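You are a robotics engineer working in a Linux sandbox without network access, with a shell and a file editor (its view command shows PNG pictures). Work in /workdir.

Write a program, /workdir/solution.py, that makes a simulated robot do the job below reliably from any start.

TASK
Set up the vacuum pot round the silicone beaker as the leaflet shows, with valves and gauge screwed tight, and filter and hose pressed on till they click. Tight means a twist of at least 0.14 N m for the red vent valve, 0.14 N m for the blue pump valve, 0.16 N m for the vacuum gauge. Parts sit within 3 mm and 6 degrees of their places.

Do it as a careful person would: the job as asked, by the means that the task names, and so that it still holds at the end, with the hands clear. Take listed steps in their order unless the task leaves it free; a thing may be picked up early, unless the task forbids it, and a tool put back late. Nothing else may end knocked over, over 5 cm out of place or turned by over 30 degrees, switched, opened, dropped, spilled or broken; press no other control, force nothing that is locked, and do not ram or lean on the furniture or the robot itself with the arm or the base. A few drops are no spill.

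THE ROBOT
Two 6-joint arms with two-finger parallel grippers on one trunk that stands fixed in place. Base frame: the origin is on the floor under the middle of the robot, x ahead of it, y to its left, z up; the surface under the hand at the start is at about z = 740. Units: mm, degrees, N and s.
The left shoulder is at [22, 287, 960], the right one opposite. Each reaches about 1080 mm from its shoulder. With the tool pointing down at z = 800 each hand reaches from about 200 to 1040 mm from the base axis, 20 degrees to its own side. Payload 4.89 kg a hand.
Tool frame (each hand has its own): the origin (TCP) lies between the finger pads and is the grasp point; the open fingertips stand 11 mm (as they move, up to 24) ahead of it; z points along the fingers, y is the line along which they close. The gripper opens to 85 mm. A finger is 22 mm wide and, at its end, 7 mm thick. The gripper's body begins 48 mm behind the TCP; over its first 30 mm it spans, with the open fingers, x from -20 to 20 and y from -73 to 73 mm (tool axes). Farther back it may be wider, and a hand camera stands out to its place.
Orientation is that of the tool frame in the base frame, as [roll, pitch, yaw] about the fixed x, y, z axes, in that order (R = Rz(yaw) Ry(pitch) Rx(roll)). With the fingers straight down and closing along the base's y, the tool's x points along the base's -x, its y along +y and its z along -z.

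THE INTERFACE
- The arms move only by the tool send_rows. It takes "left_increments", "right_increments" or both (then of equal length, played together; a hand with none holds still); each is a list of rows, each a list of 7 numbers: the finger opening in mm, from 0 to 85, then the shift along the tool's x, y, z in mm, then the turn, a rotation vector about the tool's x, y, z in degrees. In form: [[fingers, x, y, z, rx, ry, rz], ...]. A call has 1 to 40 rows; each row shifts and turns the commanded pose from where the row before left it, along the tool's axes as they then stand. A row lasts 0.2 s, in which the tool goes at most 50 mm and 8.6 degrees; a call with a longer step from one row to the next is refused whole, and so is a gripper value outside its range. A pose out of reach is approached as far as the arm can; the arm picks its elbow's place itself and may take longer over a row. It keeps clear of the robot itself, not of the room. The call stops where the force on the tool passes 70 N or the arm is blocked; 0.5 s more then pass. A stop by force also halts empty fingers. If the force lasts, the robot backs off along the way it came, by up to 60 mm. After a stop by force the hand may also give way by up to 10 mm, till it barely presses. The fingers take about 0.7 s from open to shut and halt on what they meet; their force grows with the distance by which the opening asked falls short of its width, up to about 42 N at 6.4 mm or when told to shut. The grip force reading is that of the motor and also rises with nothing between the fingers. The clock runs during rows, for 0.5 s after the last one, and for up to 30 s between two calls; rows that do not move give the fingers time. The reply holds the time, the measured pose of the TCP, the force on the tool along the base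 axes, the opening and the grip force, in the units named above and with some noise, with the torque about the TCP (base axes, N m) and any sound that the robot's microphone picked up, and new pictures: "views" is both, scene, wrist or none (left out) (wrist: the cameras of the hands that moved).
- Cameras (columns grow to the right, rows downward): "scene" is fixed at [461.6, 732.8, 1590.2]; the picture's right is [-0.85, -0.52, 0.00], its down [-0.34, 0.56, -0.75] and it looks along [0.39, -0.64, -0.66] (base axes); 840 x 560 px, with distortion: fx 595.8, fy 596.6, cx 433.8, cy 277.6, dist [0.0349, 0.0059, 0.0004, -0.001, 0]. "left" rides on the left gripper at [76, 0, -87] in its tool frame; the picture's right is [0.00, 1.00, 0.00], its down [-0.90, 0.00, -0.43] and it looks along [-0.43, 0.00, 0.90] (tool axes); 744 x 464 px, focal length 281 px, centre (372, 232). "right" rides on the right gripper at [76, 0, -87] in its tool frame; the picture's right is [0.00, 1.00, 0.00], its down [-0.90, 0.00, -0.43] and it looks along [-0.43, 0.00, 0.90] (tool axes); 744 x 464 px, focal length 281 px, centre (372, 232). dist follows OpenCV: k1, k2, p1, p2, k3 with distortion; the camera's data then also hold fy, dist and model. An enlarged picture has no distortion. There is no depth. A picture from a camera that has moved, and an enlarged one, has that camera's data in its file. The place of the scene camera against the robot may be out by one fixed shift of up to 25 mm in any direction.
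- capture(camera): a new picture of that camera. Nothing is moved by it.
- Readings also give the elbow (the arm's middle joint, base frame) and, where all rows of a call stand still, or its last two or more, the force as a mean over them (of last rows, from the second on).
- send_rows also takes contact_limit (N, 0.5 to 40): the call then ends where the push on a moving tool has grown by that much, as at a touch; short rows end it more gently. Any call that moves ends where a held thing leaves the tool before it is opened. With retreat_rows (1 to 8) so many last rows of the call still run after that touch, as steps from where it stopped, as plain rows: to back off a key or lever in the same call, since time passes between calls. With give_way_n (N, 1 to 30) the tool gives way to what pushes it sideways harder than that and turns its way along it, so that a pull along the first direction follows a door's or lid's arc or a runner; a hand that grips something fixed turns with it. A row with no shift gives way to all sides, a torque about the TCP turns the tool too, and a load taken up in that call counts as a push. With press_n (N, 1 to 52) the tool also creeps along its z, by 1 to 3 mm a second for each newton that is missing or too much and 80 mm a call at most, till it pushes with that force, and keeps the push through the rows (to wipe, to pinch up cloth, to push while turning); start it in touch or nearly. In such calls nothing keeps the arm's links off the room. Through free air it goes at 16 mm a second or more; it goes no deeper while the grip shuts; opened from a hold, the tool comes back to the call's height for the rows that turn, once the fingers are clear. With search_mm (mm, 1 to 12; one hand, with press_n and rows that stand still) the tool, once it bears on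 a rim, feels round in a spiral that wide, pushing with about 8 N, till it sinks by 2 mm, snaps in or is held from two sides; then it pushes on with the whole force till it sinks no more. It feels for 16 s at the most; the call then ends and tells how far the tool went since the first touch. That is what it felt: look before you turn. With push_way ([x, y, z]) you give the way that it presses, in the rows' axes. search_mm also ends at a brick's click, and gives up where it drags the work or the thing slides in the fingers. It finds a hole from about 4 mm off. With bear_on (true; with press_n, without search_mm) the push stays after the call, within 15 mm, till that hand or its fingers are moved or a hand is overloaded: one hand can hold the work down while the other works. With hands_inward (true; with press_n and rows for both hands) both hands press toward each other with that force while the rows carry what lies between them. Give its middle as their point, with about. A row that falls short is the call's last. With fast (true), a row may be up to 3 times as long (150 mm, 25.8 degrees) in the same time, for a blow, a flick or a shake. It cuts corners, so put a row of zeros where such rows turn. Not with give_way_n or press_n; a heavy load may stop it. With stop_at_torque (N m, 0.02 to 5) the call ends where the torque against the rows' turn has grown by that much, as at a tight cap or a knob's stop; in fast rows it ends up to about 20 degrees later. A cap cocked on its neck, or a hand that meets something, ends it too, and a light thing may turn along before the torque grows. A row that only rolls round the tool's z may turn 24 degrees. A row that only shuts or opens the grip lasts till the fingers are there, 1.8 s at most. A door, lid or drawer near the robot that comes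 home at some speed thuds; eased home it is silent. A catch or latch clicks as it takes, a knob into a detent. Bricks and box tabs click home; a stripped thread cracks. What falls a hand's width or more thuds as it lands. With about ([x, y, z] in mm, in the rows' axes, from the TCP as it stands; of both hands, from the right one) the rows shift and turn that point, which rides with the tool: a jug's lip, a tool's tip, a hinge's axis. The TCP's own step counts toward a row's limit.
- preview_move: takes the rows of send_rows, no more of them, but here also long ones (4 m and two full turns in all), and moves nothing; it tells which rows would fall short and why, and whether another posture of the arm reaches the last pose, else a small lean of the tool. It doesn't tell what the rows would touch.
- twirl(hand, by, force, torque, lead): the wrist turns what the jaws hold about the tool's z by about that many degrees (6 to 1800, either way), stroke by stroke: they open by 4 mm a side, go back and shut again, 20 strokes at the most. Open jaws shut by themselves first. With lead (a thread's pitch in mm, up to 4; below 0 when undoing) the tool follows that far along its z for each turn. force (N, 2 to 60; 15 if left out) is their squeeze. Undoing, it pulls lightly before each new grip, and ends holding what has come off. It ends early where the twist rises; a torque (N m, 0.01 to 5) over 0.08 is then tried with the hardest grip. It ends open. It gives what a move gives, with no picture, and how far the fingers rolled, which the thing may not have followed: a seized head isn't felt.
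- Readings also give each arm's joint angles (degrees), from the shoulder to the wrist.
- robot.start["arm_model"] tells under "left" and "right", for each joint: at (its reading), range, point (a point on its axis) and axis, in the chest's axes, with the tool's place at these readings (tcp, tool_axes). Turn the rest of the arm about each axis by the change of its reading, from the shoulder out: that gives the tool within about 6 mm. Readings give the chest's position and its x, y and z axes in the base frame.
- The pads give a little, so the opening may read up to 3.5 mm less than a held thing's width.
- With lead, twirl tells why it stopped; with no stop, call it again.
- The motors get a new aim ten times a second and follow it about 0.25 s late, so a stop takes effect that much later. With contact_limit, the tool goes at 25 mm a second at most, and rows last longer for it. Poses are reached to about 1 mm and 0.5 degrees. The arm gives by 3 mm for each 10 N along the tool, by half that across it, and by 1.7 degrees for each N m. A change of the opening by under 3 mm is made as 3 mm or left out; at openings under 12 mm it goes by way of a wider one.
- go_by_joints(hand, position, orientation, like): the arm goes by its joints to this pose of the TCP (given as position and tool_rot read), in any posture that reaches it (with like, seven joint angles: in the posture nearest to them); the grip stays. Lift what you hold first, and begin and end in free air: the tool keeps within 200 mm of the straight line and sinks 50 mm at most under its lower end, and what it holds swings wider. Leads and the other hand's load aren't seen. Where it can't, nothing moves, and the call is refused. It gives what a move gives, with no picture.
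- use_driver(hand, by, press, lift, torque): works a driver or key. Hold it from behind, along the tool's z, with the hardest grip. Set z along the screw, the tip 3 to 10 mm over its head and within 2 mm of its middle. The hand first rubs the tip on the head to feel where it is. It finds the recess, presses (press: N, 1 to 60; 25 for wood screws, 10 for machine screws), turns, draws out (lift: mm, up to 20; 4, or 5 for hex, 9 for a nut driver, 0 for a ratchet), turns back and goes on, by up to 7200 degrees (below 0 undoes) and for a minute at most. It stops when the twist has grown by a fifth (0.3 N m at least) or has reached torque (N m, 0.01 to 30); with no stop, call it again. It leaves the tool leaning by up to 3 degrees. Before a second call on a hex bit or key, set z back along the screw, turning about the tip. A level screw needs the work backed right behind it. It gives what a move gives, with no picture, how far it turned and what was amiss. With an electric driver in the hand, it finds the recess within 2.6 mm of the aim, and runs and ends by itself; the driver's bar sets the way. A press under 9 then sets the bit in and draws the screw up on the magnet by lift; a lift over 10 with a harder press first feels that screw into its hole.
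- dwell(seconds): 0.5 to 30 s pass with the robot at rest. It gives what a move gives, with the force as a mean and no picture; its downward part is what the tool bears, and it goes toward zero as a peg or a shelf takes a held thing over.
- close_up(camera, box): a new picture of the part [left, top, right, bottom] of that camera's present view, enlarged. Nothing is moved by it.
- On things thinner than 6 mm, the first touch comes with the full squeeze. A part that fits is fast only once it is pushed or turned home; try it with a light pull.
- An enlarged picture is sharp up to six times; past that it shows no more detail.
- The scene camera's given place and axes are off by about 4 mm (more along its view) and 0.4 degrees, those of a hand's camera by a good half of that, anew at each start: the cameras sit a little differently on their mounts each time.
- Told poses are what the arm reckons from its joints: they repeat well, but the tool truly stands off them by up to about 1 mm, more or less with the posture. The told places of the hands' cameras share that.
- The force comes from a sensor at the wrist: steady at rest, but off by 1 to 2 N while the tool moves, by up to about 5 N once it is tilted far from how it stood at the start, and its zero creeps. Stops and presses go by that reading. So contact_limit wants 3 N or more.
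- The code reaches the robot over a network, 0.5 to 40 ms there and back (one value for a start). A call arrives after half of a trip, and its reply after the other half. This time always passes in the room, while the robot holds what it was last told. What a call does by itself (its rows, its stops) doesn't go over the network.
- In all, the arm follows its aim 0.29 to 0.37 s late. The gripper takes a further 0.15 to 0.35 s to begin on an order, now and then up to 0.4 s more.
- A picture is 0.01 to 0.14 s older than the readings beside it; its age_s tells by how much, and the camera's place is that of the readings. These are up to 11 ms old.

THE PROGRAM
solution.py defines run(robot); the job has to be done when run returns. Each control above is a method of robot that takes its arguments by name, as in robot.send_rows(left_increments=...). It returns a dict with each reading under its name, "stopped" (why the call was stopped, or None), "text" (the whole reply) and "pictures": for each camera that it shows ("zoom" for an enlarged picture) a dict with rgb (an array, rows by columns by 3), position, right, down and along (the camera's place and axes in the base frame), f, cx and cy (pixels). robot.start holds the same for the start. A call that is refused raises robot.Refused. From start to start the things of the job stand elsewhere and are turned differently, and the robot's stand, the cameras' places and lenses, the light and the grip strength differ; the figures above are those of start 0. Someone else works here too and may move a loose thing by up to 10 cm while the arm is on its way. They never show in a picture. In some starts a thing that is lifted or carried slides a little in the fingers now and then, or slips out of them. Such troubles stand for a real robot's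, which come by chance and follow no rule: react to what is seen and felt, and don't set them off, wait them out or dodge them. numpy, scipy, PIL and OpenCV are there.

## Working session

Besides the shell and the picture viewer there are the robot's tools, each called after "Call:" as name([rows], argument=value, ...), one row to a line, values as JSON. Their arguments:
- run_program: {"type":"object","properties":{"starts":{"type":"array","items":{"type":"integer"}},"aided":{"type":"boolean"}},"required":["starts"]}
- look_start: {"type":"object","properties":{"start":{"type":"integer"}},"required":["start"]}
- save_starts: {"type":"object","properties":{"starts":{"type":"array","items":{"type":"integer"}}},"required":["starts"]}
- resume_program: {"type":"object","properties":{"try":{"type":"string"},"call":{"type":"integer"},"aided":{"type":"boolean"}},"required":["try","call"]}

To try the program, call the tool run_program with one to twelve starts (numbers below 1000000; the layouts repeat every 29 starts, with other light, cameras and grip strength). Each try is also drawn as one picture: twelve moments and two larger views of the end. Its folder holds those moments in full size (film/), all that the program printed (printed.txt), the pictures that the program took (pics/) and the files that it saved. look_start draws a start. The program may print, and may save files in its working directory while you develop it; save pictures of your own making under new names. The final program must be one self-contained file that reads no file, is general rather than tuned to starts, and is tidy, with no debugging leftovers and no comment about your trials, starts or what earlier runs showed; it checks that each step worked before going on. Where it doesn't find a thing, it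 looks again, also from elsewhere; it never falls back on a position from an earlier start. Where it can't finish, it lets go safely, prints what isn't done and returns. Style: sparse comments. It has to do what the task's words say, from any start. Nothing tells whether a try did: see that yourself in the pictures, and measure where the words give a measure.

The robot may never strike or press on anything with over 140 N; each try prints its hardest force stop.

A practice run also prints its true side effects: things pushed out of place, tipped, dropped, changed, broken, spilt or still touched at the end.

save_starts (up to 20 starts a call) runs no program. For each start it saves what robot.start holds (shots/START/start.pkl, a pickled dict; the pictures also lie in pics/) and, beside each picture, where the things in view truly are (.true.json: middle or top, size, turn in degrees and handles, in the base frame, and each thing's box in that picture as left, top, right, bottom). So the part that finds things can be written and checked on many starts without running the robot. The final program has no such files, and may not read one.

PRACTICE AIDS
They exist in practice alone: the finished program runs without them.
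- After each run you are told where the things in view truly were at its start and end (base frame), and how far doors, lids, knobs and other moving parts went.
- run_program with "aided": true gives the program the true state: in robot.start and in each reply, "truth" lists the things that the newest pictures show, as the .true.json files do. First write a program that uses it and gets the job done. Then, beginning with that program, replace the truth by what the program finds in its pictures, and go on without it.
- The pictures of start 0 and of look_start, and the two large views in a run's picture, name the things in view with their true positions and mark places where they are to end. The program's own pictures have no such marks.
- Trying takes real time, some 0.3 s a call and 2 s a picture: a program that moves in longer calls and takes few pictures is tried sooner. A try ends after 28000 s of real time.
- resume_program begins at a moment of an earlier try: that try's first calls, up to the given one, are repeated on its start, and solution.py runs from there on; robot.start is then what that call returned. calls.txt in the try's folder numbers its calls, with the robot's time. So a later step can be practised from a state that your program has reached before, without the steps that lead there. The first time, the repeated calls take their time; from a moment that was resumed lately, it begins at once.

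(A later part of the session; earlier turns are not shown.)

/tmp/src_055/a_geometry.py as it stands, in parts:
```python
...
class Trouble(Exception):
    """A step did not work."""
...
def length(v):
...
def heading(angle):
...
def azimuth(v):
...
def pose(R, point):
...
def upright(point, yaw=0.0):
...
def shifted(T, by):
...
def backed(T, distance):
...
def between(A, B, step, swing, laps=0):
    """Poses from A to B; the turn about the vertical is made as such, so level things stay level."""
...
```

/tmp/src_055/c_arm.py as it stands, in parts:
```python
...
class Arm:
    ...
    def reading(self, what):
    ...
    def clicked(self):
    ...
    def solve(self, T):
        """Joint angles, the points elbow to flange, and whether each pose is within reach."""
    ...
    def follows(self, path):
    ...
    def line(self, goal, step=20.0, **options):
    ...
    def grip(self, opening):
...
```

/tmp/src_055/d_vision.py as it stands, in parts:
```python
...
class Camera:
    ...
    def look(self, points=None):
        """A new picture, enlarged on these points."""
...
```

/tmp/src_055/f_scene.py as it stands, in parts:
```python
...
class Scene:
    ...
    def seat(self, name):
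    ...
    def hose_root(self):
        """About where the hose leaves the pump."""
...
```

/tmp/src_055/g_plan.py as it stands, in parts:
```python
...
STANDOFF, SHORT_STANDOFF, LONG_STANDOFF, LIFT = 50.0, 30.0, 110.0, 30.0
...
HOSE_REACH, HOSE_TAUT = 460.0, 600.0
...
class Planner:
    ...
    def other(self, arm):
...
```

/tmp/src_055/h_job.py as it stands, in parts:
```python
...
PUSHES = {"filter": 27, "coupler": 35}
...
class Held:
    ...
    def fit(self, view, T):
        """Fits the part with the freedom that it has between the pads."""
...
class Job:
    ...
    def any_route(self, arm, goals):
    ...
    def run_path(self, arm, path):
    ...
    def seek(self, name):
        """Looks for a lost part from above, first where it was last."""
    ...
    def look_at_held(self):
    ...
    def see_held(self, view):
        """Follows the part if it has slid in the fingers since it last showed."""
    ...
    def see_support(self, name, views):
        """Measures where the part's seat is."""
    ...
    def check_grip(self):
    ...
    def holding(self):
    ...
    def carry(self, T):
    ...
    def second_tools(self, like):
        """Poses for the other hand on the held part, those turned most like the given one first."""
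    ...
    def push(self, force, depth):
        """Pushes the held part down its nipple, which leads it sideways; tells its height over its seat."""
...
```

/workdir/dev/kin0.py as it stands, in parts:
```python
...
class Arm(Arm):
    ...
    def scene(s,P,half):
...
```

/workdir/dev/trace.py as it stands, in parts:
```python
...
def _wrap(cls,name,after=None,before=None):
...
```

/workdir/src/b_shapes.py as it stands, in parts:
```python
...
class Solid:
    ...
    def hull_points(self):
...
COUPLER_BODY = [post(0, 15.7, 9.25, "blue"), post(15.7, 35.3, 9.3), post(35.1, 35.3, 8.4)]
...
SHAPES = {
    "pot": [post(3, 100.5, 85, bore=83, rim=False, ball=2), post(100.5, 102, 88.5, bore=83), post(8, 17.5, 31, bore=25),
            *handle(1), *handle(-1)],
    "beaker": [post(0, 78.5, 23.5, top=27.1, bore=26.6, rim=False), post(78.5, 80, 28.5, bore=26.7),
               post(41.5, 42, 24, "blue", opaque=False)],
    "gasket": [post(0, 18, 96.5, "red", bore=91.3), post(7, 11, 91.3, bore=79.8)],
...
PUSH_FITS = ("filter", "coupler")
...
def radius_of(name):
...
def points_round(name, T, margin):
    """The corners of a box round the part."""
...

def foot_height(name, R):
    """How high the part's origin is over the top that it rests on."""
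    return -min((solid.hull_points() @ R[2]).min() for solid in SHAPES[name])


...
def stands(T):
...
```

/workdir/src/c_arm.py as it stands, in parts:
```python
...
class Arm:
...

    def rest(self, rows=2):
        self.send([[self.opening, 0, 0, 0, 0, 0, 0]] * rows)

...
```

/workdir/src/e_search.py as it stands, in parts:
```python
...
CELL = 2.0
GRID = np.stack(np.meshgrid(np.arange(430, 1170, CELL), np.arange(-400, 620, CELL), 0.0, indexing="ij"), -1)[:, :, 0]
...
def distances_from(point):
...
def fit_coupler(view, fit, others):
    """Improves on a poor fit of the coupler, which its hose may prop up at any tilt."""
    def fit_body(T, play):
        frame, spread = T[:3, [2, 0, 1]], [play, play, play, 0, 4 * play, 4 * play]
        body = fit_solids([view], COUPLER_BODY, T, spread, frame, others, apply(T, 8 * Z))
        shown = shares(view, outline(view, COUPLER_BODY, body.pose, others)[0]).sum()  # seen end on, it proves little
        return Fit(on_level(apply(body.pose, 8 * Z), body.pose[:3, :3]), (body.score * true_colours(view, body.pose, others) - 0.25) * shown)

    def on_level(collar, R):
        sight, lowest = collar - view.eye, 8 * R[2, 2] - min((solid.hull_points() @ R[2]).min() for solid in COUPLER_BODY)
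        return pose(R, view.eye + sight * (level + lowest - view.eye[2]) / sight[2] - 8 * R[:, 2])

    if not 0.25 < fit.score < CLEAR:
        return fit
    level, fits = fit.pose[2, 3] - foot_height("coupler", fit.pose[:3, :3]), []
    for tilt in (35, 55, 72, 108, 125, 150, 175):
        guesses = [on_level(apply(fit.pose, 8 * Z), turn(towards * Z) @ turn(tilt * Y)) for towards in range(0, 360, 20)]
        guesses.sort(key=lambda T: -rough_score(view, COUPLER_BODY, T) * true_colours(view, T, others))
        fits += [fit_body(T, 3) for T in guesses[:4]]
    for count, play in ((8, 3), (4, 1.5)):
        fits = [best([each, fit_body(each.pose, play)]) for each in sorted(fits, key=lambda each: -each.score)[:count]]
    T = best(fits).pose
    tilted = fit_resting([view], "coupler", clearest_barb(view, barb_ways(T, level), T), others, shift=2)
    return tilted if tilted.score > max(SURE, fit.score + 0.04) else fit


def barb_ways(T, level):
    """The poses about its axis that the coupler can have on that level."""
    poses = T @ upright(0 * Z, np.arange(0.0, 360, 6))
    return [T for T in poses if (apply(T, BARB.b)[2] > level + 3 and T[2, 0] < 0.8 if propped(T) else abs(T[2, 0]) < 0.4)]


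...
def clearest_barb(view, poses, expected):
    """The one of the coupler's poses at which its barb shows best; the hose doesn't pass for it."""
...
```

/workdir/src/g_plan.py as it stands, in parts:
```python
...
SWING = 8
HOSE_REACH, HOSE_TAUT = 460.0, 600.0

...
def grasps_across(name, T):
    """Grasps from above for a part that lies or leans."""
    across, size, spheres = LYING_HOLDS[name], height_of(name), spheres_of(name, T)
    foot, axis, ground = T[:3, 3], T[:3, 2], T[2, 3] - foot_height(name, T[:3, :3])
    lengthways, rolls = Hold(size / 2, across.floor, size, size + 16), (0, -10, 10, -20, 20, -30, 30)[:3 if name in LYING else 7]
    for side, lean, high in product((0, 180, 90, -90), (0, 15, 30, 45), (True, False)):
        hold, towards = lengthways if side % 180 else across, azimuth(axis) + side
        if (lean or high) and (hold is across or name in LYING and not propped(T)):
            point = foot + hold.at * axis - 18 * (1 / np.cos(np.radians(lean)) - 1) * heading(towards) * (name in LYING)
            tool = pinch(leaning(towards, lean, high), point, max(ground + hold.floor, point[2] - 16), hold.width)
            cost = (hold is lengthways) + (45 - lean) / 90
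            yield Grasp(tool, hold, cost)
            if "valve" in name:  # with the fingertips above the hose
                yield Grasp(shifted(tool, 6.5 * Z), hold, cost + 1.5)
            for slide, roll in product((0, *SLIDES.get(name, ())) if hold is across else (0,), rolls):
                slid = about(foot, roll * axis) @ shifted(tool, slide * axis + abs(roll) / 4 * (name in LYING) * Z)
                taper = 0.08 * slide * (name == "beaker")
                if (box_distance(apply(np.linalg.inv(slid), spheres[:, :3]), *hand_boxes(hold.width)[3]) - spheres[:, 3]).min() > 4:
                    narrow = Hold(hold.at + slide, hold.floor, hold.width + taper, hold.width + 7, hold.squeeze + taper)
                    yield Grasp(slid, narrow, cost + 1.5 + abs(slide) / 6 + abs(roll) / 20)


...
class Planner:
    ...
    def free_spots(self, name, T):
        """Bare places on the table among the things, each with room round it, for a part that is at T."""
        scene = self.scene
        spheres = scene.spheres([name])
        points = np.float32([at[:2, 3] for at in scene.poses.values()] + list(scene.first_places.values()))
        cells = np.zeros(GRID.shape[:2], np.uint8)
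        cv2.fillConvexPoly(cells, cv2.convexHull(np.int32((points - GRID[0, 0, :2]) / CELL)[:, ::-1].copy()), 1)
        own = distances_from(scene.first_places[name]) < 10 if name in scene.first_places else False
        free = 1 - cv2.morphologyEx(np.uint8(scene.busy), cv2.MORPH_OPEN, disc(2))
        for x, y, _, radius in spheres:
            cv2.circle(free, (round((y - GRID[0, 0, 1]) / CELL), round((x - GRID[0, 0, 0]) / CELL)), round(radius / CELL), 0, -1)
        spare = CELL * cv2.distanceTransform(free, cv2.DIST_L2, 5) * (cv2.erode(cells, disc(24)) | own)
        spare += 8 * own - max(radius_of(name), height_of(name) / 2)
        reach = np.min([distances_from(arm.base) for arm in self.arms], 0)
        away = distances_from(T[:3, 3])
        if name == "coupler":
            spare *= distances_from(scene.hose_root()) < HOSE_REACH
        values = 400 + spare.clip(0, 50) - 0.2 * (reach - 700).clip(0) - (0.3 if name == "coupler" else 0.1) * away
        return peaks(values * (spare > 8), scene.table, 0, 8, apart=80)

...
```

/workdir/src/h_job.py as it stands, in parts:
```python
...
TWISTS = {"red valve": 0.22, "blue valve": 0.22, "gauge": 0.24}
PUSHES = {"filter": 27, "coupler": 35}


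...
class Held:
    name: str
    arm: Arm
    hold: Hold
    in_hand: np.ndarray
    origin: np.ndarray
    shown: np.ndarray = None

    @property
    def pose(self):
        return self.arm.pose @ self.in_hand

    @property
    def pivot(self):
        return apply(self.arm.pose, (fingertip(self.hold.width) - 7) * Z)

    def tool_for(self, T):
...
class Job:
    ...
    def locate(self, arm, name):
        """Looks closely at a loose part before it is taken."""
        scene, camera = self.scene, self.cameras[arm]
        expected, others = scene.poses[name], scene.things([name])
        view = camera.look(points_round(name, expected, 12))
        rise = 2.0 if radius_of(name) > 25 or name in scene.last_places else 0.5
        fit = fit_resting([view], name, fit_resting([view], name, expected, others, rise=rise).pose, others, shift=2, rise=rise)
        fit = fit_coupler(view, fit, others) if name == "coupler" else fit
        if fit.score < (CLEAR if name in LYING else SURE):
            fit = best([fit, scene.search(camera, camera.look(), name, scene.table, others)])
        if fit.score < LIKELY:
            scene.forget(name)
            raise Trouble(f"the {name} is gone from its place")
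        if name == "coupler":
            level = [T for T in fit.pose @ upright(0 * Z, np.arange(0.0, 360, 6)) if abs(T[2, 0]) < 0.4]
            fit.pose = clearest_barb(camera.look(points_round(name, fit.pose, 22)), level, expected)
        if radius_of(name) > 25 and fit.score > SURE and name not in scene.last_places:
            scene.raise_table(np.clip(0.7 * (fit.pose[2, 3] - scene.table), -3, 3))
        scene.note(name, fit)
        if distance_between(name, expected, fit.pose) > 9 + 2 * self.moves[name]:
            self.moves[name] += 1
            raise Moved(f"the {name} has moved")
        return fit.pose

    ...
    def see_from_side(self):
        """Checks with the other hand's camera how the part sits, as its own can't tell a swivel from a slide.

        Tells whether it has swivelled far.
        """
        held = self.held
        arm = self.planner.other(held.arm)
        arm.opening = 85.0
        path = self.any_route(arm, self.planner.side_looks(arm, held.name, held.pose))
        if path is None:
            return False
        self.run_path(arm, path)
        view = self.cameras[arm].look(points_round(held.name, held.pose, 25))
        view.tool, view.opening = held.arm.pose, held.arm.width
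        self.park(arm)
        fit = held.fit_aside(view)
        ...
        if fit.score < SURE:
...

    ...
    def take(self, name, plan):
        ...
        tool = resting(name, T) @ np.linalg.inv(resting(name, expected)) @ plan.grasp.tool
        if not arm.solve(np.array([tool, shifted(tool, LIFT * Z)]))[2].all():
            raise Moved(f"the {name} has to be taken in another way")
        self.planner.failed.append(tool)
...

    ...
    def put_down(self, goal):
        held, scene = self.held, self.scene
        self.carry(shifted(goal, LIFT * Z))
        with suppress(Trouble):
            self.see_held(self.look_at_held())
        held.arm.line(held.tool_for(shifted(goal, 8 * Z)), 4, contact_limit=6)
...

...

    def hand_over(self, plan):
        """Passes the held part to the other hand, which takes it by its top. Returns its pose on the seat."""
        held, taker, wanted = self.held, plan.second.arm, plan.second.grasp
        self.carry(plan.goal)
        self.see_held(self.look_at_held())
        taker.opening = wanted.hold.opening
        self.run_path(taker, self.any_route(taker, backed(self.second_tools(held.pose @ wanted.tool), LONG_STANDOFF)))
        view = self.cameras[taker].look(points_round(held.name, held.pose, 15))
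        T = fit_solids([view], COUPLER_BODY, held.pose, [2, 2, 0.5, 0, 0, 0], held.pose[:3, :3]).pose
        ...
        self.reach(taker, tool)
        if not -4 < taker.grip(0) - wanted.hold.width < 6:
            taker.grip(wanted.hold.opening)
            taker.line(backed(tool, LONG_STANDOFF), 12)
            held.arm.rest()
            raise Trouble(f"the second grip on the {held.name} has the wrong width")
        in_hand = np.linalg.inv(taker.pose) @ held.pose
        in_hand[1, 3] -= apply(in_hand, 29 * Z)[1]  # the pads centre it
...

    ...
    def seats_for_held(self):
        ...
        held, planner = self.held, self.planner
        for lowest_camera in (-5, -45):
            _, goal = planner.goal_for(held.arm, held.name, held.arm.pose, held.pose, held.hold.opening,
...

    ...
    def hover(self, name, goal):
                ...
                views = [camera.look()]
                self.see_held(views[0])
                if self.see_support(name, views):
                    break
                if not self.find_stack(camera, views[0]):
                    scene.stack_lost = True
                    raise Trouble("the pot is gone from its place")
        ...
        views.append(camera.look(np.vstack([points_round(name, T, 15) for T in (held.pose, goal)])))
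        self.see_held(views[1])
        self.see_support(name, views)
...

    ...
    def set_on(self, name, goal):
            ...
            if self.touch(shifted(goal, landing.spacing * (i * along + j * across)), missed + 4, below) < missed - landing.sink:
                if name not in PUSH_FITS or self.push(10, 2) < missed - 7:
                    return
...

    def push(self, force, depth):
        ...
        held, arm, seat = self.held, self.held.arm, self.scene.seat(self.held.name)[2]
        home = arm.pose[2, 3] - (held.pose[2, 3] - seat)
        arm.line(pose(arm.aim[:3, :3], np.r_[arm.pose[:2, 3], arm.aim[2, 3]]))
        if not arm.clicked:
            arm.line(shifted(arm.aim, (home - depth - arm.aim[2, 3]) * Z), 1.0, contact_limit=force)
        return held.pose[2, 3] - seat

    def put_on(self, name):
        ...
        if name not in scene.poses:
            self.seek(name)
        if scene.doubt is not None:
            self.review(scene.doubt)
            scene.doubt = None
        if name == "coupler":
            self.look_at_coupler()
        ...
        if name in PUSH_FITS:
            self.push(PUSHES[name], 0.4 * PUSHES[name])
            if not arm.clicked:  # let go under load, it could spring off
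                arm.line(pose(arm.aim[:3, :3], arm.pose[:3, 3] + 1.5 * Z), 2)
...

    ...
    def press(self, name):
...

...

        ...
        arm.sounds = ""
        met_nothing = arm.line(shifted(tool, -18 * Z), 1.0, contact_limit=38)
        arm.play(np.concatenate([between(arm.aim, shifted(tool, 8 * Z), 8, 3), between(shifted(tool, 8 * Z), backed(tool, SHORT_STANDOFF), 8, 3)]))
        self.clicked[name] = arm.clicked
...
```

```bash
cd /workdir; cat src/d_vision.py; cat dev/trace.py dev/ed.py dev/resume.py mk.sh
```

```text
# ---------------------------------------------------------------- pictures

CAMERA_PLACE = np.array([76.0, 0, -87])
PAD_HALF, PAD_CORNER, PAD_THICK, PAD_LENGTH = 10.45, 3.5, 7.25, 37.5


def ramp(value, low, high):
    return np.clip((value - low) / (high - low), 0, 1)


def chroma(rgb):
    log = np.log(rgb + 4)
    return log[..., [0, 2]] - log[..., [1]]


def wood_chroma(rgb):
    """The commonest of the picture's warmer colours."""
    colours = chroma(rgb[::8, ::8]).reshape(-1, 2)
    alike = np.linalg.norm((colours[:, None] - colours) / [0.04, 0.07], axis=2) < 1
    counts = alike.sum(1) * (colours[:, 1] < np.quantile(colours[:, 1], 0.6))
    return np.median(colours[alike[counts.argmax()]], 0)


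def painted(paint, rgb, tint):
    """From 0 to 1, how well colours match a paint; tint is the table's chroma in this camera."""
    u, v = np.moveaxis(chroma(rgb) - tint, -1, 0)
    if paint == "red":
        return ramp(u + 0.25 * v, 0.25, 0.5)
    if paint == "redder":
        return u / 0.08
    if paint == "blue":
        return ramp(v - u, 0.6, 1.0)
    if paint == "deep blue":
        return ramp(v - u, 1.2, 1.6)
    if paint == "brass":
        return ramp(-v, 0.25, 0.6) * ramp(u, -0.25, -0.1)
    if paint == "bronze":
        return ramp(u - v, 0.12, 0.3) * ramp(-u, -0.5, -0.35)
    if paint == "brown":
        return ramp(u, 0.06, 0.1)
    if paint == "pale":
        return ramp(v - u, 0.35, 0.6)
    return ramp(-np.hypot(u / 0.11, v / 0.2), -1.2, -0.8)


def frustum_blocks(solid, eye, points):
    """Which lines of sight from eye to points pass through the solid (all in its part's frame)."""
    span = length(solid.b - solid.a)
    axis, start, way = (solid.b - solid.a) / span, eye - solid.a, points - eye
    s0, ds = start @ axis, way @ axis + 1e-9
    ends = np.sort([(0.2 - s0) / ds, (span - 0.2 - s0) / ds], 0).clip(0, 1)
    off, drift = start - s0 * axis, way - np.outer(ds, axis)
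    nearest = (-(drift @ off) / ((drift ** 2).sum(1) + 1e-9)).clip(*ends)
    t = np.array([ends[0], ends[1], nearest])
    radius = np.linalg.norm(off + t[..., None] * drift, axis=-1)
    outer = solid.ra + (solid.rb - solid.ra) * (s0 + t * ds) / span
    bore = solid.bore + outer - solid.rb if solid.bore else -1
    return (ends[1] > ends[0]) & (radius < outer - 0.4).any(0) & (radius > bore + 0.4).any(0)


class View:
    """A hand camera's picture, with the hand as it stood."""

    def __init__(self, picture, tool, opening, mount_error, tint):
        self.rgb = np.asarray(picture["rgb"], np.float32)
        self.tool, self.opening, self.tint, self.blurred = tool, opening, tint, {}
        correction = tool @ mount_error @ np.linalg.inv(tool)
        self.eye = apply(correction, np.asarray(picture["position"], float))
        self.axes = np.array([picture["right"], picture["down"], picture["along"]]) @ correction[:3, :3].T
        self.focal, self.centre = picture["f"], np.array([picture["cx"], picture["cy"]]) - 0.5
        self.size = np.array(self.rgb.shape[1::-1])

    def depth(self, points):
        return np.maximum((points - self.eye) @ self.axes[2], 1.0)

    def project(self, points):
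        return self.centre + self.focal * ((points - self.eye) @ self.axes[:2].T) / self.depth(points)[..., None]

    def colours(self, pixels, blur=0.5):
        level = round(np.log(blur) / np.log(1.4))
        if level not in self.blurred:
            self.blurred[level] = cv2.GaussianBlur(self.rgb, (0, 0), 1.4 ** level)
        u, v = np.moveaxis(np.float32(pixels).clip(-10, 1e4), -1, 0)
        return cv2.remap(self.blurred[level], u, v, cv2.INTER_LINEAR, borderMode=cv2.BORDER_REPLICATE)

    def hand_mask(self):
        mask = np.zeros(self.rgb.shape[:2], np.uint8)
        for box, side in product(corners(hand_boxes(self.opening)[:5] + [[-1] * 3, [1] * 3]), (1, -1)):
            pixels = self.project(apply(self.tool, box * [1, side, 1])).clip(-2e4, 2e4)
            cv2.fillConvexPoly(mask, cv2.convexHull(np.int32(pixels)), 1)
        return mask

    def sees(self, points, things=(), hand=True):
        """Which points lie in the picture, hidden neither by the hand nor by the (solids, pose) things."""
        pixels = self.project(points)
        seen = (pixels > 2).all(1) & (pixels < self.size - 3).all(1)
        if hand:
            to_tool = np.linalg.inv(self.tool)
            eye = apply(to_tool, self.eye)
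            way = apply(to_tool, points) - eye + 1e-9
            for (low, high), side in product(hand_boxes(self.opening)[:5], (1, -1)):
                t = np.sort([(corner * [1, side, 1] - eye) / way for corner in (low - 0.7, high + 0.7)], 0)
                seen &= t[0].max(1).clip(0) > t[1].min(1).clip(None, 1)
        for solids, T in things:
            inverse = np.linalg.inv(T)
            eye, local = apply(inverse, self.eye), apply(inverse, points)
            for solid in solids:
                if solid.opaque:
                    seen &= ~frustum_blocks(solid, eye, local)
        return seen


def hull_edge(view, points, spacing):
    """Points along the outline of a convex body, and their outward normals in the picture."""
    pixels = view.project(points)
    order = cv2.convexHull(np.float32(pixels), returnPoints=False)[:, 0]
    order = np.r_[order, order[0]]
    sides = np.diff(pixels[order], axis=0)
    run = np.r_[0, np.cumsum(np.linalg.norm(sides, axis=1))]
    count = int(np.clip(run[-1] * view.depth(points).mean() / view.focal / spacing, 12, 160))
    at = (np.arange(count) + 0.5) * run[-1] / count
    k = np.searchsorted(run, at) - 1
    t = ((at - run[k]) / (run[k + 1] - run[k]))[:, None]
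    return points[order[k]] * (1 - t) + points[order[k + 1]] * t, unit(sides[k])[:, ::-1] * [1, -1]


def outline(view, solids, T, others=(), hand=True):
    """The visible edges of a part: points, outward normals and the paint within."""
    edges = []
    for solid in solids:
        spacing = 1.0 + solid.rb / 40
        edges.append((*hull_edge(view, apply(T, solid.hull_points()), spacing), solid.paint))
        if solid.bore and solid.rim:
            for radius in (solid.bore, solid.rb):
                edges.append((*hull_edge(view, apply(T, solid.circle(solid.b, radius, 128)), spacing), ""))
    points, normals = (np.vstack([edge[k] for edge in edges]) for k in (0, 1))
    paints = np.concatenate([[edge[2]] * len(edge[0]) for edge in edges])
    seen = view.sees(points, [(solids, T), *others], hand)
    return points[seen], normals[seen], paints[seen]


def edge_strengths(view, points, normals, paints, step):
    """How much each point looks like its edge, at 41 offsets of step mm along its normal."""
    scale = step * view.focal / view.depth(points)
    offsets = np.arange(-22, 23)[:, None] * (scale[:, None] * normals)[:, None]
    strip = view.colours(view.project(points)[:, None] + offsets, max(0.5, 0.5 * np.median(scale)))
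    inner, outer = (strip[:, :-4] + strip[:, 1:-3]) / 2, (strip[:, 3:-1] + strip[:, 4:]) / 2
    contrast = np.linalg.norm(inner - outer, axis=2) / (np.linalg.norm(inner + outer, axis=2) / 2 + 30)
    strength = contrast / (contrast + 0.15)
    for paint in set(paints) - {""}:
        rows = paints == paint
        change = painted(paint, strip[rows, :-4], view.tint) - painted(paint, strip[rows, 4:], view.tint)
        strength[rows] *= 0.2 + 1.3 * change.clip(0, 1)
    return strength


@dataclass
class Fit:
    pose: np.ndarray
    score: float = 0.0


def best(fits):
    return max(fits, key=lambda fit: fit.score, default=Fit(np.eye(4)))


def fit_edges(views, edges_of, T, pivot, spread, frame=np.eye(3)):
    """Moves a part onto the pictures' edges; spread: its freedom along and about the frame's axes."""
    spread = np.asarray(spread, float)
    total, rng = np.zeros(6), np.random.default_rng(0)
    pixel = min(float(view.depth(pivot)) / view.focal for view in views)

    def moved():
        return shifted(about(pivot, frame @ (total * spread)[3:]) @ T, frame @ (total * spread)[:3])

    for stage in range(5):
        centre, slopes, edges = pivot + frame @ (total * spread)[:3], [], []
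        for view in views:
            points, normals, paints = edges_of(view, moved())
            if len(points):
                moves = [0 * points + axis for axis in frame.T] + [np.radians(np.cross(axis, points - centre)) for axis in frame.T]
                across = [((view.project(points + 0.1 * move) - view.project(points)) * normals).sum(1) for move in moves]
                slopes.append(10 * np.transpose(across) * spread * view.depth(points)[:, None] / view.focal)
                edges.append((view, points, normals, paints))
        if sum(map(len, slopes)) < 25:
            return Fit(T)
        slope, finest = np.vstack(slopes), max(0.1, 0.4 * pixel)
        widest = max(finest, 0.11 * abs(slope).max())
        step = (widest, np.sqrt(widest * finest), finest, finest, max(0.3, 0.6 * pixel))[stage]
        strength = np.vstack([edge_strengths(*edge, step) for edge in edges])
        if stage == 4:
            return Fit(moved(), float(strength[:, 19:22].max(1).mean()) * min(1, len(strength) / 80))
        total += search_shift(strength, slope / step, total, rng) if stage < 2 else refine_shift(strength, slope / step, total, step)


def search_shift(strength, slope, total, rng):
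    rows, change = np.arange(len(slope)), np.zeros(6)
    width = np.minimum(1.0, (10 if total.any() else 20) / (abs(slope).max(0) + 1e-9))
    for _ in range(6):
        trials = change + width * rng.standard_normal((400, 6))
        at = (trials @ slope.T + 20).clip(0, 39.999)
        low = at.astype(int)
        quality = (strength[rows, low] * (1 + low - at) + strength[rows, low + 1] * (at - low)).mean(1)
        elite = trials[np.argsort(0.01 * ((trials + total) ** 2).sum(1) - quality)[:12]]
        change, width = elite[0], 0.5 * width + 0.25 * elite.std(0)
    return change


def refine_shift(strength, slope, total, step):
    rows, change = np.arange(len(slope)), np.zeros(6)
    for window in (4.0, 3.0, 2.0, 2.0):
        pull = np.exp(-0.5 * ((np.arange(41) - 20 - (slope @ change)[:, None]) / window) ** 2)
        peak = (strength * pull)[:, 1:-1].argmax(1) + 1
        for _ in range(2):
            peak = (peak + strength[rows[:, None], peak[:, None] + [-1, 0, 1]].argmax(1) - 1).clip(1, 39)
        before, top, after = (strength[rows, peak + k] for k in (-1, 0, 1))
        found = peak - 20 + ((after - before) / (4 * top - 2 * before - 2 * after).clip(1e-6)).clip(-1, 1)
        weight = (top * step / 0.6) ** 2 / (1 + ((found - slope @ change) / window) ** 2) ** 2
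        change = np.linalg.solve((slope.T * weight) @ slope + np.eye(6), (slope.T * weight) @ found - total)
    return change


def fit_solids(views, solids, T, spread, frame=np.eye(3), others=(), pivot=None):
    pivot = apply(T, np.mean([solid.b for solid in solids], 0)) if pivot is None else pivot
    return fit_edges(views, lambda view, at: outline(view, solids, at, others), T, pivot, spread, frame)


def pad_edges(view, T):
    """The outline of both finger pads."""
    gap, tip = view.opening / 2, fingertip(view.opening)
    arc = PAD_CORNER * heading(np.linspace(0, 90, 8))[:, :2] + [PAD_HALF - PAD_CORNER, tip - PAD_CORNER]
    profile = np.vstack([arc, [[PAD_HALF, tip - PAD_LENGTH]]])
    edges = []
    for side in (1, -1):
        pad = np.array([[mirror * x, side * y, z] for x, z in profile for mirror in (1, -1) for y in (gap, gap + PAD_THICK)])
        points, normals = hull_edge(view, apply(T, pad), 0.5)
        x, _, z = apply(np.linalg.inv(T), points).T
        free = (z > tip - PAD_LENGTH + 0.1) | (x < 0.1 - PAD_HALF)
        edges.append((points[free], normals[free]))
    points, normals = (np.vstack([edge[k] for edge in edges]) for k in (0, 1))
    return points, normals, np.full(len(points), "")


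class Camera:
    def __init__(self, arm):
        self.arm, self.mount_error, self.tint, self.calibrated = arm, np.eye(4), None, False
        self.first = arm.robot.start["pictures"][arm.name], arm.pose

    def look(self, points=None):
        """A new picture, enlarged on these points."""
        first = View(*self.first, 0, self.mount_error, None)
        corner, size = np.zeros(2), first.size
        if points is not None:
            pixels = first.project(apply(first.tool @ np.linalg.inv(self.arm.pose), points)).clip(0, size)
            size = size * np.clip(((np.ptp(pixels, axis=0) + 16) / size).max(), 1 / 6, 1)
            corner = ((pixels.min(0) + pixels.max(0) - size) / 2).clip(0, first.size - size)
        reply = self.arm.robot.close_up(camera=self.arm.name, box=[int(v) for v in (*corner, *(corner + size))])
        return View(reply["pictures"]["zoom"], self.arm.pose, self.arm.width, self.mount_error, self.tint)

    def calibrate(self):
        """Takes the table's tint and the camera's place on the hand; the open hand has to look down on the table."""
        self.tint = wood_chroma(self.look().rgb[20:300, 210:530])
        pads = corners(hand_boxes(self.arm.width)[0] + [[-3] * 3, [3] * 3])
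        view = self.look(apply(self.arm.pose, np.vstack([pads, pads * [1, -1, 1]])))
        fit = best(fit_edges([view], pad_edges, shifted(view.tool, start), view.eye + start, [5, 5, 5, 0.3, 0.3, 0.3])
                   for start in 2.5 * np.array(list(product((-1, 1), repeat=3))))
        if fit.score > 0.45:
            self.mount_error, self.calibrated = np.linalg.inv(fit.pose) @ view.tool, True


# ---- development trace
import time as _time, traceback as _tb, pickle as _pk
np.set_printoptions(precision=1, suppress=True, linewidth=220)
_NAMES={'pot':'vacuum pot','beaker':'silicone beaker','gasket':'rubber gasket','lid':'acrylic lid','red valve':'red vent valve','blue valve':'blue pump valve','gauge':'vacuum gauge','filter':'air filter','coupler':'blue hose coupler'}
class _R:
    def __init__(s,r): s.r=r; s.start=r.start; s.Refused=r.Refused; s.n=0; s.t=0; s.truth={}; s.f=open('trace.txt','w'); s.g=open('rows.txt','w')
    def log(s,*a): print('[%d %.0f]'%(s.n,s.t),*a,file=s.f,flush=True)
    def __getattr__(s,k):
        def call(**kw):
            r=getattr(s.r,k)(**kw); s.n+=1; s.t=r.get('clock',s.t)
            for t in r.get('truth',None) or []: s.truth[t['name']]=t
            x=[(l[:17]+' touch' if 'as much as was asked' in l else l[:110]) for l in r['text'].split('\n') if k=='send_rows' and not l.startswith(('left_','right_','clock','chest')) and 'joints allow' not in l]
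            x=[l for l in x if not l.endswith('touch') or 'contact_limit' not in kw or kw['contact_limit']>5]
            if k=='send_rows':
                a='left' if 'left_increments' in kw else 'right'; R=np.array(kw[a+'_increments'])
                print(s.n,a[0],len(R),'g%.0f'%R[-1,0],R[:,1:].sum(0),'|',np.array(r[a+'_position']),np.array(r[a+'_tool_rot']),'F',np.array(r[a+'_wrist_force']),'T',r[a+'_wrist_torque'],'w',r[a+'_gripper_width'],r[a+'_grasp_force'],file=s.g,flush=True)
            if x:
                a='left' if 'left_increments' in kw else 'right'; s.log('    >',a,x,'F',np.array(r[a+'_wrist_force']),'w',r[a+'_gripper_width'])
            return r
        return call
def _d(name,T):
    t=_rob.truth.get(_NAMES[name]); m=middle_of(name,T)
    return '%s %s yaw %.0f tilt %.1f'%(name,np.r_[m[:2],T[2,3]],azimuth(T[:3,0 if stands(T) else 2]),angle_between(T[:3,2],Z))+(' TRUE %s %s y%s t%s'%(t['centre'][:2],t['foot_top_z'][0],t['yaw'],t['tilt']) if t else '')
def _wrap(cls,name,after=None,before=None):
    f=getattr(cls,name)
    def g(self,*a,**k):
        b=before(self,*a,**k) if before else None
        try: r=f(self,*a,**k)
        except Trouble as e: _rob.log('  !!',name,e); raise
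        if after: after(self,r,b,*a,**k)
        return r
    setattr(cls,name,g)
_last=[None]; _views=[]
_fs=fit_solids
def fit_solids(*a,**k):
    r=_fs(*a,**k); _last.append(r.score); return r
def _sc(n): return ' '.join('%.2f'%x for x in _last[n:])
def _n(self,*a,**k): return len(_last)
def _tool(t): return 'lean %.0f tw %.0f %s'%(angle_between(t[:3,2],-Z),azimuth(-t[:3,2]) if t[2,2]>-.999 else azimuth(-t[:3,0]),'hi' if t[2,0]>=-1e-6 else 'lo')
def _plan(self,p,b,name):
    T=self.scene.poses[name]; a=p.grasp.tool
    if p.second: _rob.log('HANDOVER at',p.goal[:3,3],'barb %.0f'%azimuth(p.goal[:3,0]),'taker',_tool(p.goal@p.second.grasp.tool),'%.1f'%p.second.grasp.cost,'seat barb %.0f'%azimuth(p.second.goal[:3,0]))
    _rob.log('PLAN',name,'' if p.final else 'SHUNT %s'%p.goal[:3,3],p.arm.name,'%.1f'%p.cost,'w',p.grasp.hold.width,p.grasp.hold.opening,'pick',_tool(a),'place',_tool(p.goal@np.linalg.inv(T)@a),'yaw %.0f'%azimuth(p.goal[:3,0]))
_wrap(Planner,'bring',_plan,lambda s,name:_pk.dump(s.scene.__dict__,open('scene%d.pkl'%_rob.n,'wb')))
_wrap(Planner,'stroke',lambda s,r,b,name,*a:_rob.log('STROKE',name,r[0].name,len(r[1]),_tool(r[1][0])))
def _survey(s,r,b):
    _rob.log('table %.1f'%s.scene.table,[ (c.calibrated,apply(c.mount_error,CAMERA_PLACE)-CAMERA_PLACE) for c in s.cameras.values()])
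    for n,T in s.scene.poses.items(): _rob.log('  %.2f'%s.scene.scores[n],_d(n,T))
    _pk.dump(s.scene.__dict__,open('scene.pkl','wb'))
_wrap(Job,'survey',_survey)
_wrap(Job,'locate',lambda s,r,b,arm,name:_rob.log('  locate',_sc(b[0]),'by',(r-b[1])[:3,3],_d(name,r)),lambda s,arm,name:(len(_last),s.scene.poses[name]))
_wrap(Job,'take',lambda s,r,b,name,plan:_rob.log('  took %.2f'%_last[-5],'shown',_hf[0],'w',s.held.arm.width,_d(name,s.held.origin),'F',s.held.arm.reading('wrist_force')))
_hf=[None]
_wrap(Held,'fit',lambda s,r,b,v,T:_hf.__setitem__(0,'%.2f %s %.1f'%(r.score,(r.pose-T)[:3,3]@s.arm.pose[:3,:3],angle_between(r.pose[:3,2],T[:3,2]))))
_wrap(Job,'see_held',lambda s,r,b,v:_rob.log('  held',_hf[0],'' if s.held.in_hand is b else 'SLID',_d(s.held.name,s.held.pose)),lambda s,v:s.held.in_hand)
_wrap(Job,'see_support',lambda s,r,b,name,v:_rob.log('  support',r,_sc(b[0]),'by',s.scene.seat(name)-b[1],'seat',s.scene.seat(name),_d(SEATS[name][0],s.scene.poses[SEATS[name][0]])),lambda s,name,v:(len(_last),s.scene.seat(name)))
def _low(s,r,b,T,*a):
    h=s.held; _rob.log('  lower',h.pose[:3,3]-(s.scene.seat(h.name) if SEATS[h.name][0] in s.scene.poses else 0),'F',h.arm.reading('wrist_force')-b)
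_wrap(Job,'lower',_low,lambda s,*a:s.held.arm.reading('wrist_force'))
_wrap(Job,'inspect',lambda s,r,b,name,v:_rob.log('  inspect',_sc(b),'off',s.scene.poses[name][:3,3]-s.scene.seat(name),_d(name,s.scene.poses[name])),_n)
_wrap(Job,'tighten',lambda s,r,b,arm,name,foot,angles,zero:_rob.log('  stroke',_rob.n-b<5,r,'calls',_rob.n-b,'twist %.2f zero %.2f'%(arm.reading('wrist_torque')[2],zero),'F',arm.reading('wrist_force'),'w',arm.width,_d('lid',s.scene.poses['lid']).split('TRUE')[-1]),lambda *a:_rob.n)
_wrap(Scene,'resting_places',lambda s,r,b,views,name,place,reach:_rob.log('  places',' '.join('%.2f%s'%(f.score,middle_of(name,f.pose).round()) for f in r[:4])),lambda s,views,name,place,reach:_pk.dump((s.__dict__,[v.call for v in views],name,place,reach,_rob.truth.get(_NAMES[name])),open('fall%d.pkl'%_rob.n,'wb')))
_wrap(Job,'seek_tumbled',lambda s,r,b,name,place,reach:_rob.log('  tumbled',reach,'%.2f'%r.score,_d(name,r.pose)))
for _k in ('way_out','review','seek','seek_stack','put_down','press','find_stack','hand_over'): _wrap(Job,_k,lambda s,r,b,*a,_k=_k:_rob.log('  ok',_k,r if _k!='hand_over' else ''))
_wrap(Job,'mount',lambda s,r,b,name:_rob.log('DONE',name,'cpu %.0f'%_time.process_time()))
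_wrap(Job,'push',lambda s,r,b,f,d:_rob.log('  pushed' if f>10 else '  push10',s.held.arm.clicked,s.held.pose[:3,3]-s.scene.seat(s.held.name),'F',s.held.arm.reading('wrist_force')))
_wrap(Job,'new_seat',lambda s,r,b:_rob.log('  NEWSEAT',s.held.arm.name,_tool(s.held.tool_for(r)),'yaw %.0f'%azimuth(r[:3,0])))
_wrap(Job,'set_down_here',lambda s,r,b:_rob.log('  SET DOWN HERE'))
_wrap(Job,'put_on'); _wrap(Job,'screw')
_wrap(Arm,'settle',lambda s,r,b:(_rob.log('    drift',(s.pose-b)[:3,3],turn_vector(s.pose[:3,:3]@b[:3,:3].T)) if length((s.pose-b)[:3,3])>3 else 0),lambda s:s.aim)
_wrap(Job,'reach',lambda s,r,b,arm,tool:length((arm.pose-tool)[:3,3])>1.2 and _rob.log('  reached',(arm.pose-tool)[:3,3]))
_lk=Camera.look
def _look(self,points=None):
    v=_lk(self,points); v.call=_rob.n; _views.append(dict(call=_rob.n,arm=self.arm.name,tool=v.tool,opening=v.opening,err=self.mount_error,tint=self.tint)); _pk.dump(_views,open('views.pkl','wb')); return v
Camera.look=_look
_run=run
def run(robot):
    global _rob
    _rob=_R(robot); _pk.dump(robot.start,open('start.pkl','wb'))
    try: _run(_rob)
    except Exception: _rob.log(_tb.format_exc()); raise
    _rob.log('END cpu %.0f'%_time.process_time())
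_wrap(Held,'fit_aside',lambda s,r,b,v:(_rob.log('  aside %.2f'%r.score,'call',v.call,'by',(r.pose-s.pose)[:3,3]@s.arm.pose[:3,:3],'sw %.1f'%(turn_vector(r.pose[:3,:3]@s.pose[:3,:3].T)@s.arm.pose[:3,1]),'bare',barb_is_bare(v,r.pose),_d(s.name,r.pose)),_pk.dump((s.name,s.arm.pose,s.arm.width,s.hold.width,s.in_hand,_rob.truth.get(_NAMES[s.name])),open('aside%d.pkl'%v.call,'wb'))))
_wrap(Planner,'side_looks',lambda s,r,b,arm,*a:_rob.log('  looks',arm.name,[_tool(t) for t in r[:2]],'across %.0f'%azimuth(s.other(arm).pose[:3,1])))
_wrap(Planner,'tug',lambda s,r,b,arm:_rob.log('  TUG',None if r is None else (r-arm.aim)[:3,3],'F',arm.reading('wrist_force')))
_wrap(Scene,'note_hose_by_coupler',lambda s,r,b,v:s.tangled and _rob.log('  TANGLED'))
def _le(s,r,b):
    p,l=_rob.truth.get(_NAMES['pot']),_rob.truth.get(_NAMES['lid'])
    _rob.log('LID error',r,*((' TRUE',np.subtract(l['centre'],p['centre'])[:2],wrap(2*(l['yaw']-p['yaw']))/2) if p and l else ()))
_wrap(Job,'lid_error',_le); _wrap(Job,'centre_lid')
def sub(f,a,b,n=1):
    import glob
    f=glob.glob('/workdir/src/%s_*.py'%f)[0] if len(f)==1 else f
    s=open(f).read(); assert s.count(a)>=1,(f,a); assert n==0 or s.count(a)==1,('many',f,a); open(f,'w').write(s.replace(a,b))

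# ---- resume: settings in /workdir/dev/resume.txt = "RUN CALL LASTPART"
def run(robot):
    global _rob
    import os
    name,call,last=open('/workdir/dev/resume.txt').read().split()[:3]; call=int(call); d='/workdir/runs/'+name
    f=d+'/start.pkl' if os.path.exists(d+'/start.pkl') else '/workdir/shots/%s/start.pkl'%name.split('start')[1]
    first=_pk.load(open(f,'rb')); now=robot.start
    _rob=_R(robot); _rob.start=first; _rob.n=call
    job=Job(_rob)
    for arm in job.arms:
        arm.reply=now; arm.aim=arm.pose; arm.opening=min(85.,arm.width)
    job.scene.__dict__.update(_pk.load(open(d+'/scene%d.pkl'%call,'rb')))
    for v in _pk.load(open(d+'/views.pkl','rb')):
        if 'arm' in v: c=job.cameras[job.arms[v['arm']=='right']]
        else: c=job.cameras[job.arms[int(v['tool'][1,3]<100)]] if v['call']<45 else None
        if c and v['tint'] is not None: c.mount_error,c.tint,c.calibrated=v['err'],v['tint'],True
    job.done=list(job.scene.built)
    try:
        for n in SEATS:
            job.mount(n)
            if n.split()[0]==last: break
    except Exception: _rob.log(_tb.format_exc())
    job.finish(); _rob.log('END')
#!/bin/sh
cd /workdir; cat src/[a-h]_*.py > solution.py; [ "$1" = clean ] || cat dev/trace.py $2 >> solution.py; python -m py_compile solution.py && wc -l solution.py
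```

```bash
cd /workdir; cp -r src /tmp/src_pre056; cat > /tmp/e1.py <<'EOF'
import sys; sys.path.insert(0,'dev'); from ed import sub
# A
sub('c', '''    def rest(self, rows=2):''', '''    def bear_down(self, height, force):
        """Aims down as far as that height, and stops where the tool pushes with that force in all."""
        limit = float(np.clip(force - self.reading("wrist_force")[2], 3, 40))
        self.line(shifted(self.aim, (height - self.aim[2, 3]) * Z), 1.0, contact_limit=limit)

    def rest(self, rows=2):''')
sub('h', '''PUSHES = {"filter": 27, "coupler": 35}\n''', '''PROBE_FORCE, PUSH_FORCE = 15, 35\n''')
sub('h', 'self.push(10, 2) < missed - 7', 'self.push(PROBE_FORCE, 2) < missed - 7')
sub('h', '''        home = arm.pose[2, 3] - (held.pose[2, 3] - seat)
        arm.line(pose(arm.aim[:3, :3], np.r_[arm.pose[:2, 3], arm.aim[2, 3]]))
        if not arm.clicked:
            arm.line(shifted(arm.aim, (home - depth - arm.aim[2, 3]) * Z), 1.0, contact_limit=force)
''', '''        home = arm.pose[2, 3] - (held.pose[2, 3] - seat)
        if not arm.clicked:
            arm.line(pose(arm.aim[:3, :3], np.r_[arm.pose[:2, 3], arm.aim[2, 3]]))
        if not arm.clicked:
            arm.bear_down(min(home - depth, arm.aim[2, 3] - 1), force)
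''')
sub('h', '''            self.push(PUSHES[name], 0.4 * PUSHES[name])
''', '''            for depth in (11, 16, 21):  # the arm gives
                self.push(PUSH_FORCE, depth)
''')
sub('h', '''        met_nothing = arm.line(shifted(tool, -18 * Z), 1.0, contact_limit=38)
''', '''        arm.bear_down(tool[2, 3] - 27, PUSH_FORCE + 3)
        met_nothing = arm.pose[2, 3] < tool[2, 3] - 14
''')
sub('h', '''            self.seek(name)
        if scene.doubt is not None:''', '''            self.seek(name)
            if name in PUSH_FITS and stands(scene.poses[name]) and length(scene.poses[name][:3, 3] - scene.seat(name)) < 7:
                self.clicked[name] = False
                return scene.built.append(name)
        if scene.doubt is not None:''')
# B
sub('h', 'for lowest_camera in (-5, -45):', 'for lowest_camera in (-5, -45, -85):')
sub('h', '''    shown: np.ndarray = None
''', '''    shown: np.ndarray = None
    side_view: View = None
''')
sub('h', '''        view = self.cameras[arm].look(points_round(held.name, held.pose, 25))
        view.tool, view.opening = held.arm.pose, held.arm.width
''', '''        view, held.side_view = (self.cameras[arm].look(points) for points in (points_round(held.name, held.pose, 25), None))
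        view.tool, view.opening = held.arm.pose, held.arm.width
''')
sub('h', '''                self.see_held(views[0])
                if self.see_support(name, views):
''', '''                self.see_held(views[0])
                if held.side_view and views[0].eye[2] < arm.pose[2, 3] - 5:  # from so low, the lid hardly shows
                    views.append(held.side_view)
                if self.see_support(name, views):
''')
sub('h', 'self.see_held(views[1])', 'self.see_held(views[-1])')
sub('g', 'HOSE_REACH, HOSE_TAUT = 460.0, 600.0', 'HOSE_REACH, HOSE_LENGTH, HOSE_TAUT = 460.0, 535.0, 600.0')
sub('g', '''        away = distances_from(T[:3, 3])
        if name == "coupler":
            spare *= distances_from(scene.hose_root()) < HOSE_REACH
        values = 400 + spare.clip(0, 50) - 0.2 * (reach - 700).clip(0) - (0.3 if name == "coupler" else 0.1) * away
''', '''        values = 400 + spare.clip(0, 50) - 0.2 * (reach - 700).clip(0) - (0.3 if name == "coupler" else 0.1) * distances_from(T[:3, 3])
        if name == "coupler":  # its hose may push it on till that is straight
            root = scene.hose_root()
            ends = np.float32(root + HOSE_LENGTH * heading(azimuth(GRID - root)) - GRID[0, 0]) / CELL
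            values += 30 * cv2.remap(cells, ends[..., 1], ends[..., 0], cv2.INTER_NEAREST)
            spare *= distances_from(root) < HOSE_REACH + 40
''')
# C
sub('b', '''def foot_height(name, R):
    """How high the part's origin is over the top that it rests on."""
    return -min((solid.hull_points() @ R[2]).min() for solid in SHAPES[name])
''', '''def lowest_of(solids, R):
    return min((solid.hull_points() @ R[2]).min() for solid in solids)


def foot_height(name, R):
    """How high the part's origin is over the top that it rests on."""
    return -lowest_of(SHAPES[name], R)
''')
sub('e', '8 * R[2, 2] - min((solid.hull_points() @ R[2]).min() for solid in COUPLER_BODY)', '8 * R[2, 2] - lowest_of(COUPLER_BODY, R)')
sub('e', 'barb_ways(T, level), T)', 'barb_ways(T), T)')
sub('e', '''def barb_ways(T, level):
    """The poses about its axis that the coupler can have on that level."""
    poses = T @ upright(0 * Z, np.arange(0.0, 360, 6))
''', '''def barb_ways(T):
    """The poses about its axis in which the coupler can rest."""
    poses, level = T @ upright(0 * Z, np.arange(0.0, 360, 6)), T[2, 3] + lowest_of(COUPLER_BODY, T[:3, :3])
''')
sub('h', '''            level = [T for T in fit.pose @ upright(0 * Z, np.arange(0.0, 360, 6)) if abs(T[2, 0]) < 0.4]
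            fit.pose = clearest_barb(camera.look(points_round(name, fit.pose, 22)), level, expected)
''', '''            fit.pose = clearest_barb(camera.look(points_round(name, fit.pose, 22)), barb_ways(fit.pose), expected)
''')
sub('g', 'max(ground + hold.floor, point[2] - 16)', 'max(ground + hold.floor, point[2] - min(16, radius_of(name)))')
# D
sub('h', '''        if not arm.solve(np.array([tool, shifted(tool, LIFT * Z)]))[2].all():
''', '''        if not arm.follows(np.array([arm.aim, *between(arm.aim, tool, 20, 5), shifted(tool, LIFT * Z)])):
''')
# E
sub('h', '''    def hand_over(self, plan):
        """Passes the held part to the other hand, which takes it by its top. Returns its pose on the seat."""
        held, taker, wanted = self.held, plan.second.arm, plan.second.grasp
        self.carry(plan.goal)
        self.see_held(self.look_at_held())
        taker.opening = wanted.hold.opening
        self.run_path(taker, self.any_route(taker, backed(self.second_tools(held.pose @ wanted.tool), LONG_STANDOFF)))
''', '''    def close_second_hand(self, tools, hold):
        held, taker = self.held, self.planner.other(self.held.arm)
        taker.opening = hold.opening
        self.run_path(taker, self.any_route(taker, backed(tools, LONG_STANDOFF)))
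''')
sub('h', '''        if not -4 < taker.grip(0) - wanted.hold.width < 6:
            taker.grip(wanted.hold.opening)
            taker.line(backed(tool, LONG_STANDOFF), 12)
            held.arm.rest()
            raise Trouble(f"the second grip on the {held.name} has the wrong width")
''', '''        if not -4 < taker.grip(0) - hold.width < 6:
            taker.grip(hold.opening)
            taker.line(backed(tool, LONG_STANDOFF), 12)
            raise Trouble(f"the second grip on the {held.name} has the wrong width")

    def hand_over(self, plan):
        """Passes the held part to the other hand, which takes it by its top. Returns its pose on the seat."""
        held, taker, wanted = self.held, plan.second.arm, plan.second.grasp
        self.carry(plan.goal)
        self.see_held(self.look_at_held())
        try:
            self.close_second_hand(self.second_tools(held.pose @ wanted.tool), wanted.hold)
        except Trouble:
            held.arm.rest()
            self.check_grip()
            self.see_held(self.look_at_held())
            self.close_second_hand(self.second_tools(taker.aim)[::-1], wanted.hold)
''')
sub('h', '''        held, scene = self.held, self.scene
        if held and not self.holding():''', '''        held, scene = self.held, self.scene
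        if held and self.holding():
            held.arm.rest()
        if held and not self.holding():''')
sub('dev/trace.py', "'  pushed' if f>10 else '  push10'", "'  pushed' if f>15 else '  push10'")
sub('dev/trace.py', "_wrap(Job,'put_on'); _wrap(Job,'screw')", "_wrap(Job,'put_on'); _wrap(Job,'screw'); _wrap(Job,'close_second_hand')")
EOF
python /tmp/e1.py; ./mk.sh; cat dev/t_plan2.py; grep -n "barb_ways" dev/*.py
```

```text
2552 solution.py
from lib import *
class Rob: pass
d,call,name=sys.argv[1:4]
S=Scene(); S.__dict__.update(pickle.load(open(run_dir(d)+'/scene%s.pkl'%call,'rb')))
S.first_places=S.first_places if isinstance(S.first_places,dict) else {}
r=Rob(); r.start=pickle.load(open(run_dir(d)+'/start.pkl','rb')); arms=[Arm(r,'left'),Arm(r,'right')]; P=Planner(S,arms); t0=time.time(); T=S.poses[name]
def tl(t): return '%.0f@%.0f'%(angle_between(t[:3,2],-Z),azimuth(-t[:3,0]))
p=P.bring(name); a=p.grasp.tool; b=p.goal@np.linalg.inv(T)@a
o='%s %.0fs %s cost %.1f %s at%.1f o%.0f %s %s'%(d,time.time()-t0,p.arm.name,p.cost,'' if p.final else 'SHUNT',p.grasp.hold.at,p.grasp.hold.opening,tl(a),tl(b))
if p.second:
    g=p.second.grasp; tip=corners(hand_boxes(18.7)[0]); o+=' HANDOVER floor %.1f lean %.0f cost %.1f'%(apply(g.tool,tip)[:,2].min(),angle_between(g.tool[:3,2],-Z),g.cost)
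print(o)
```

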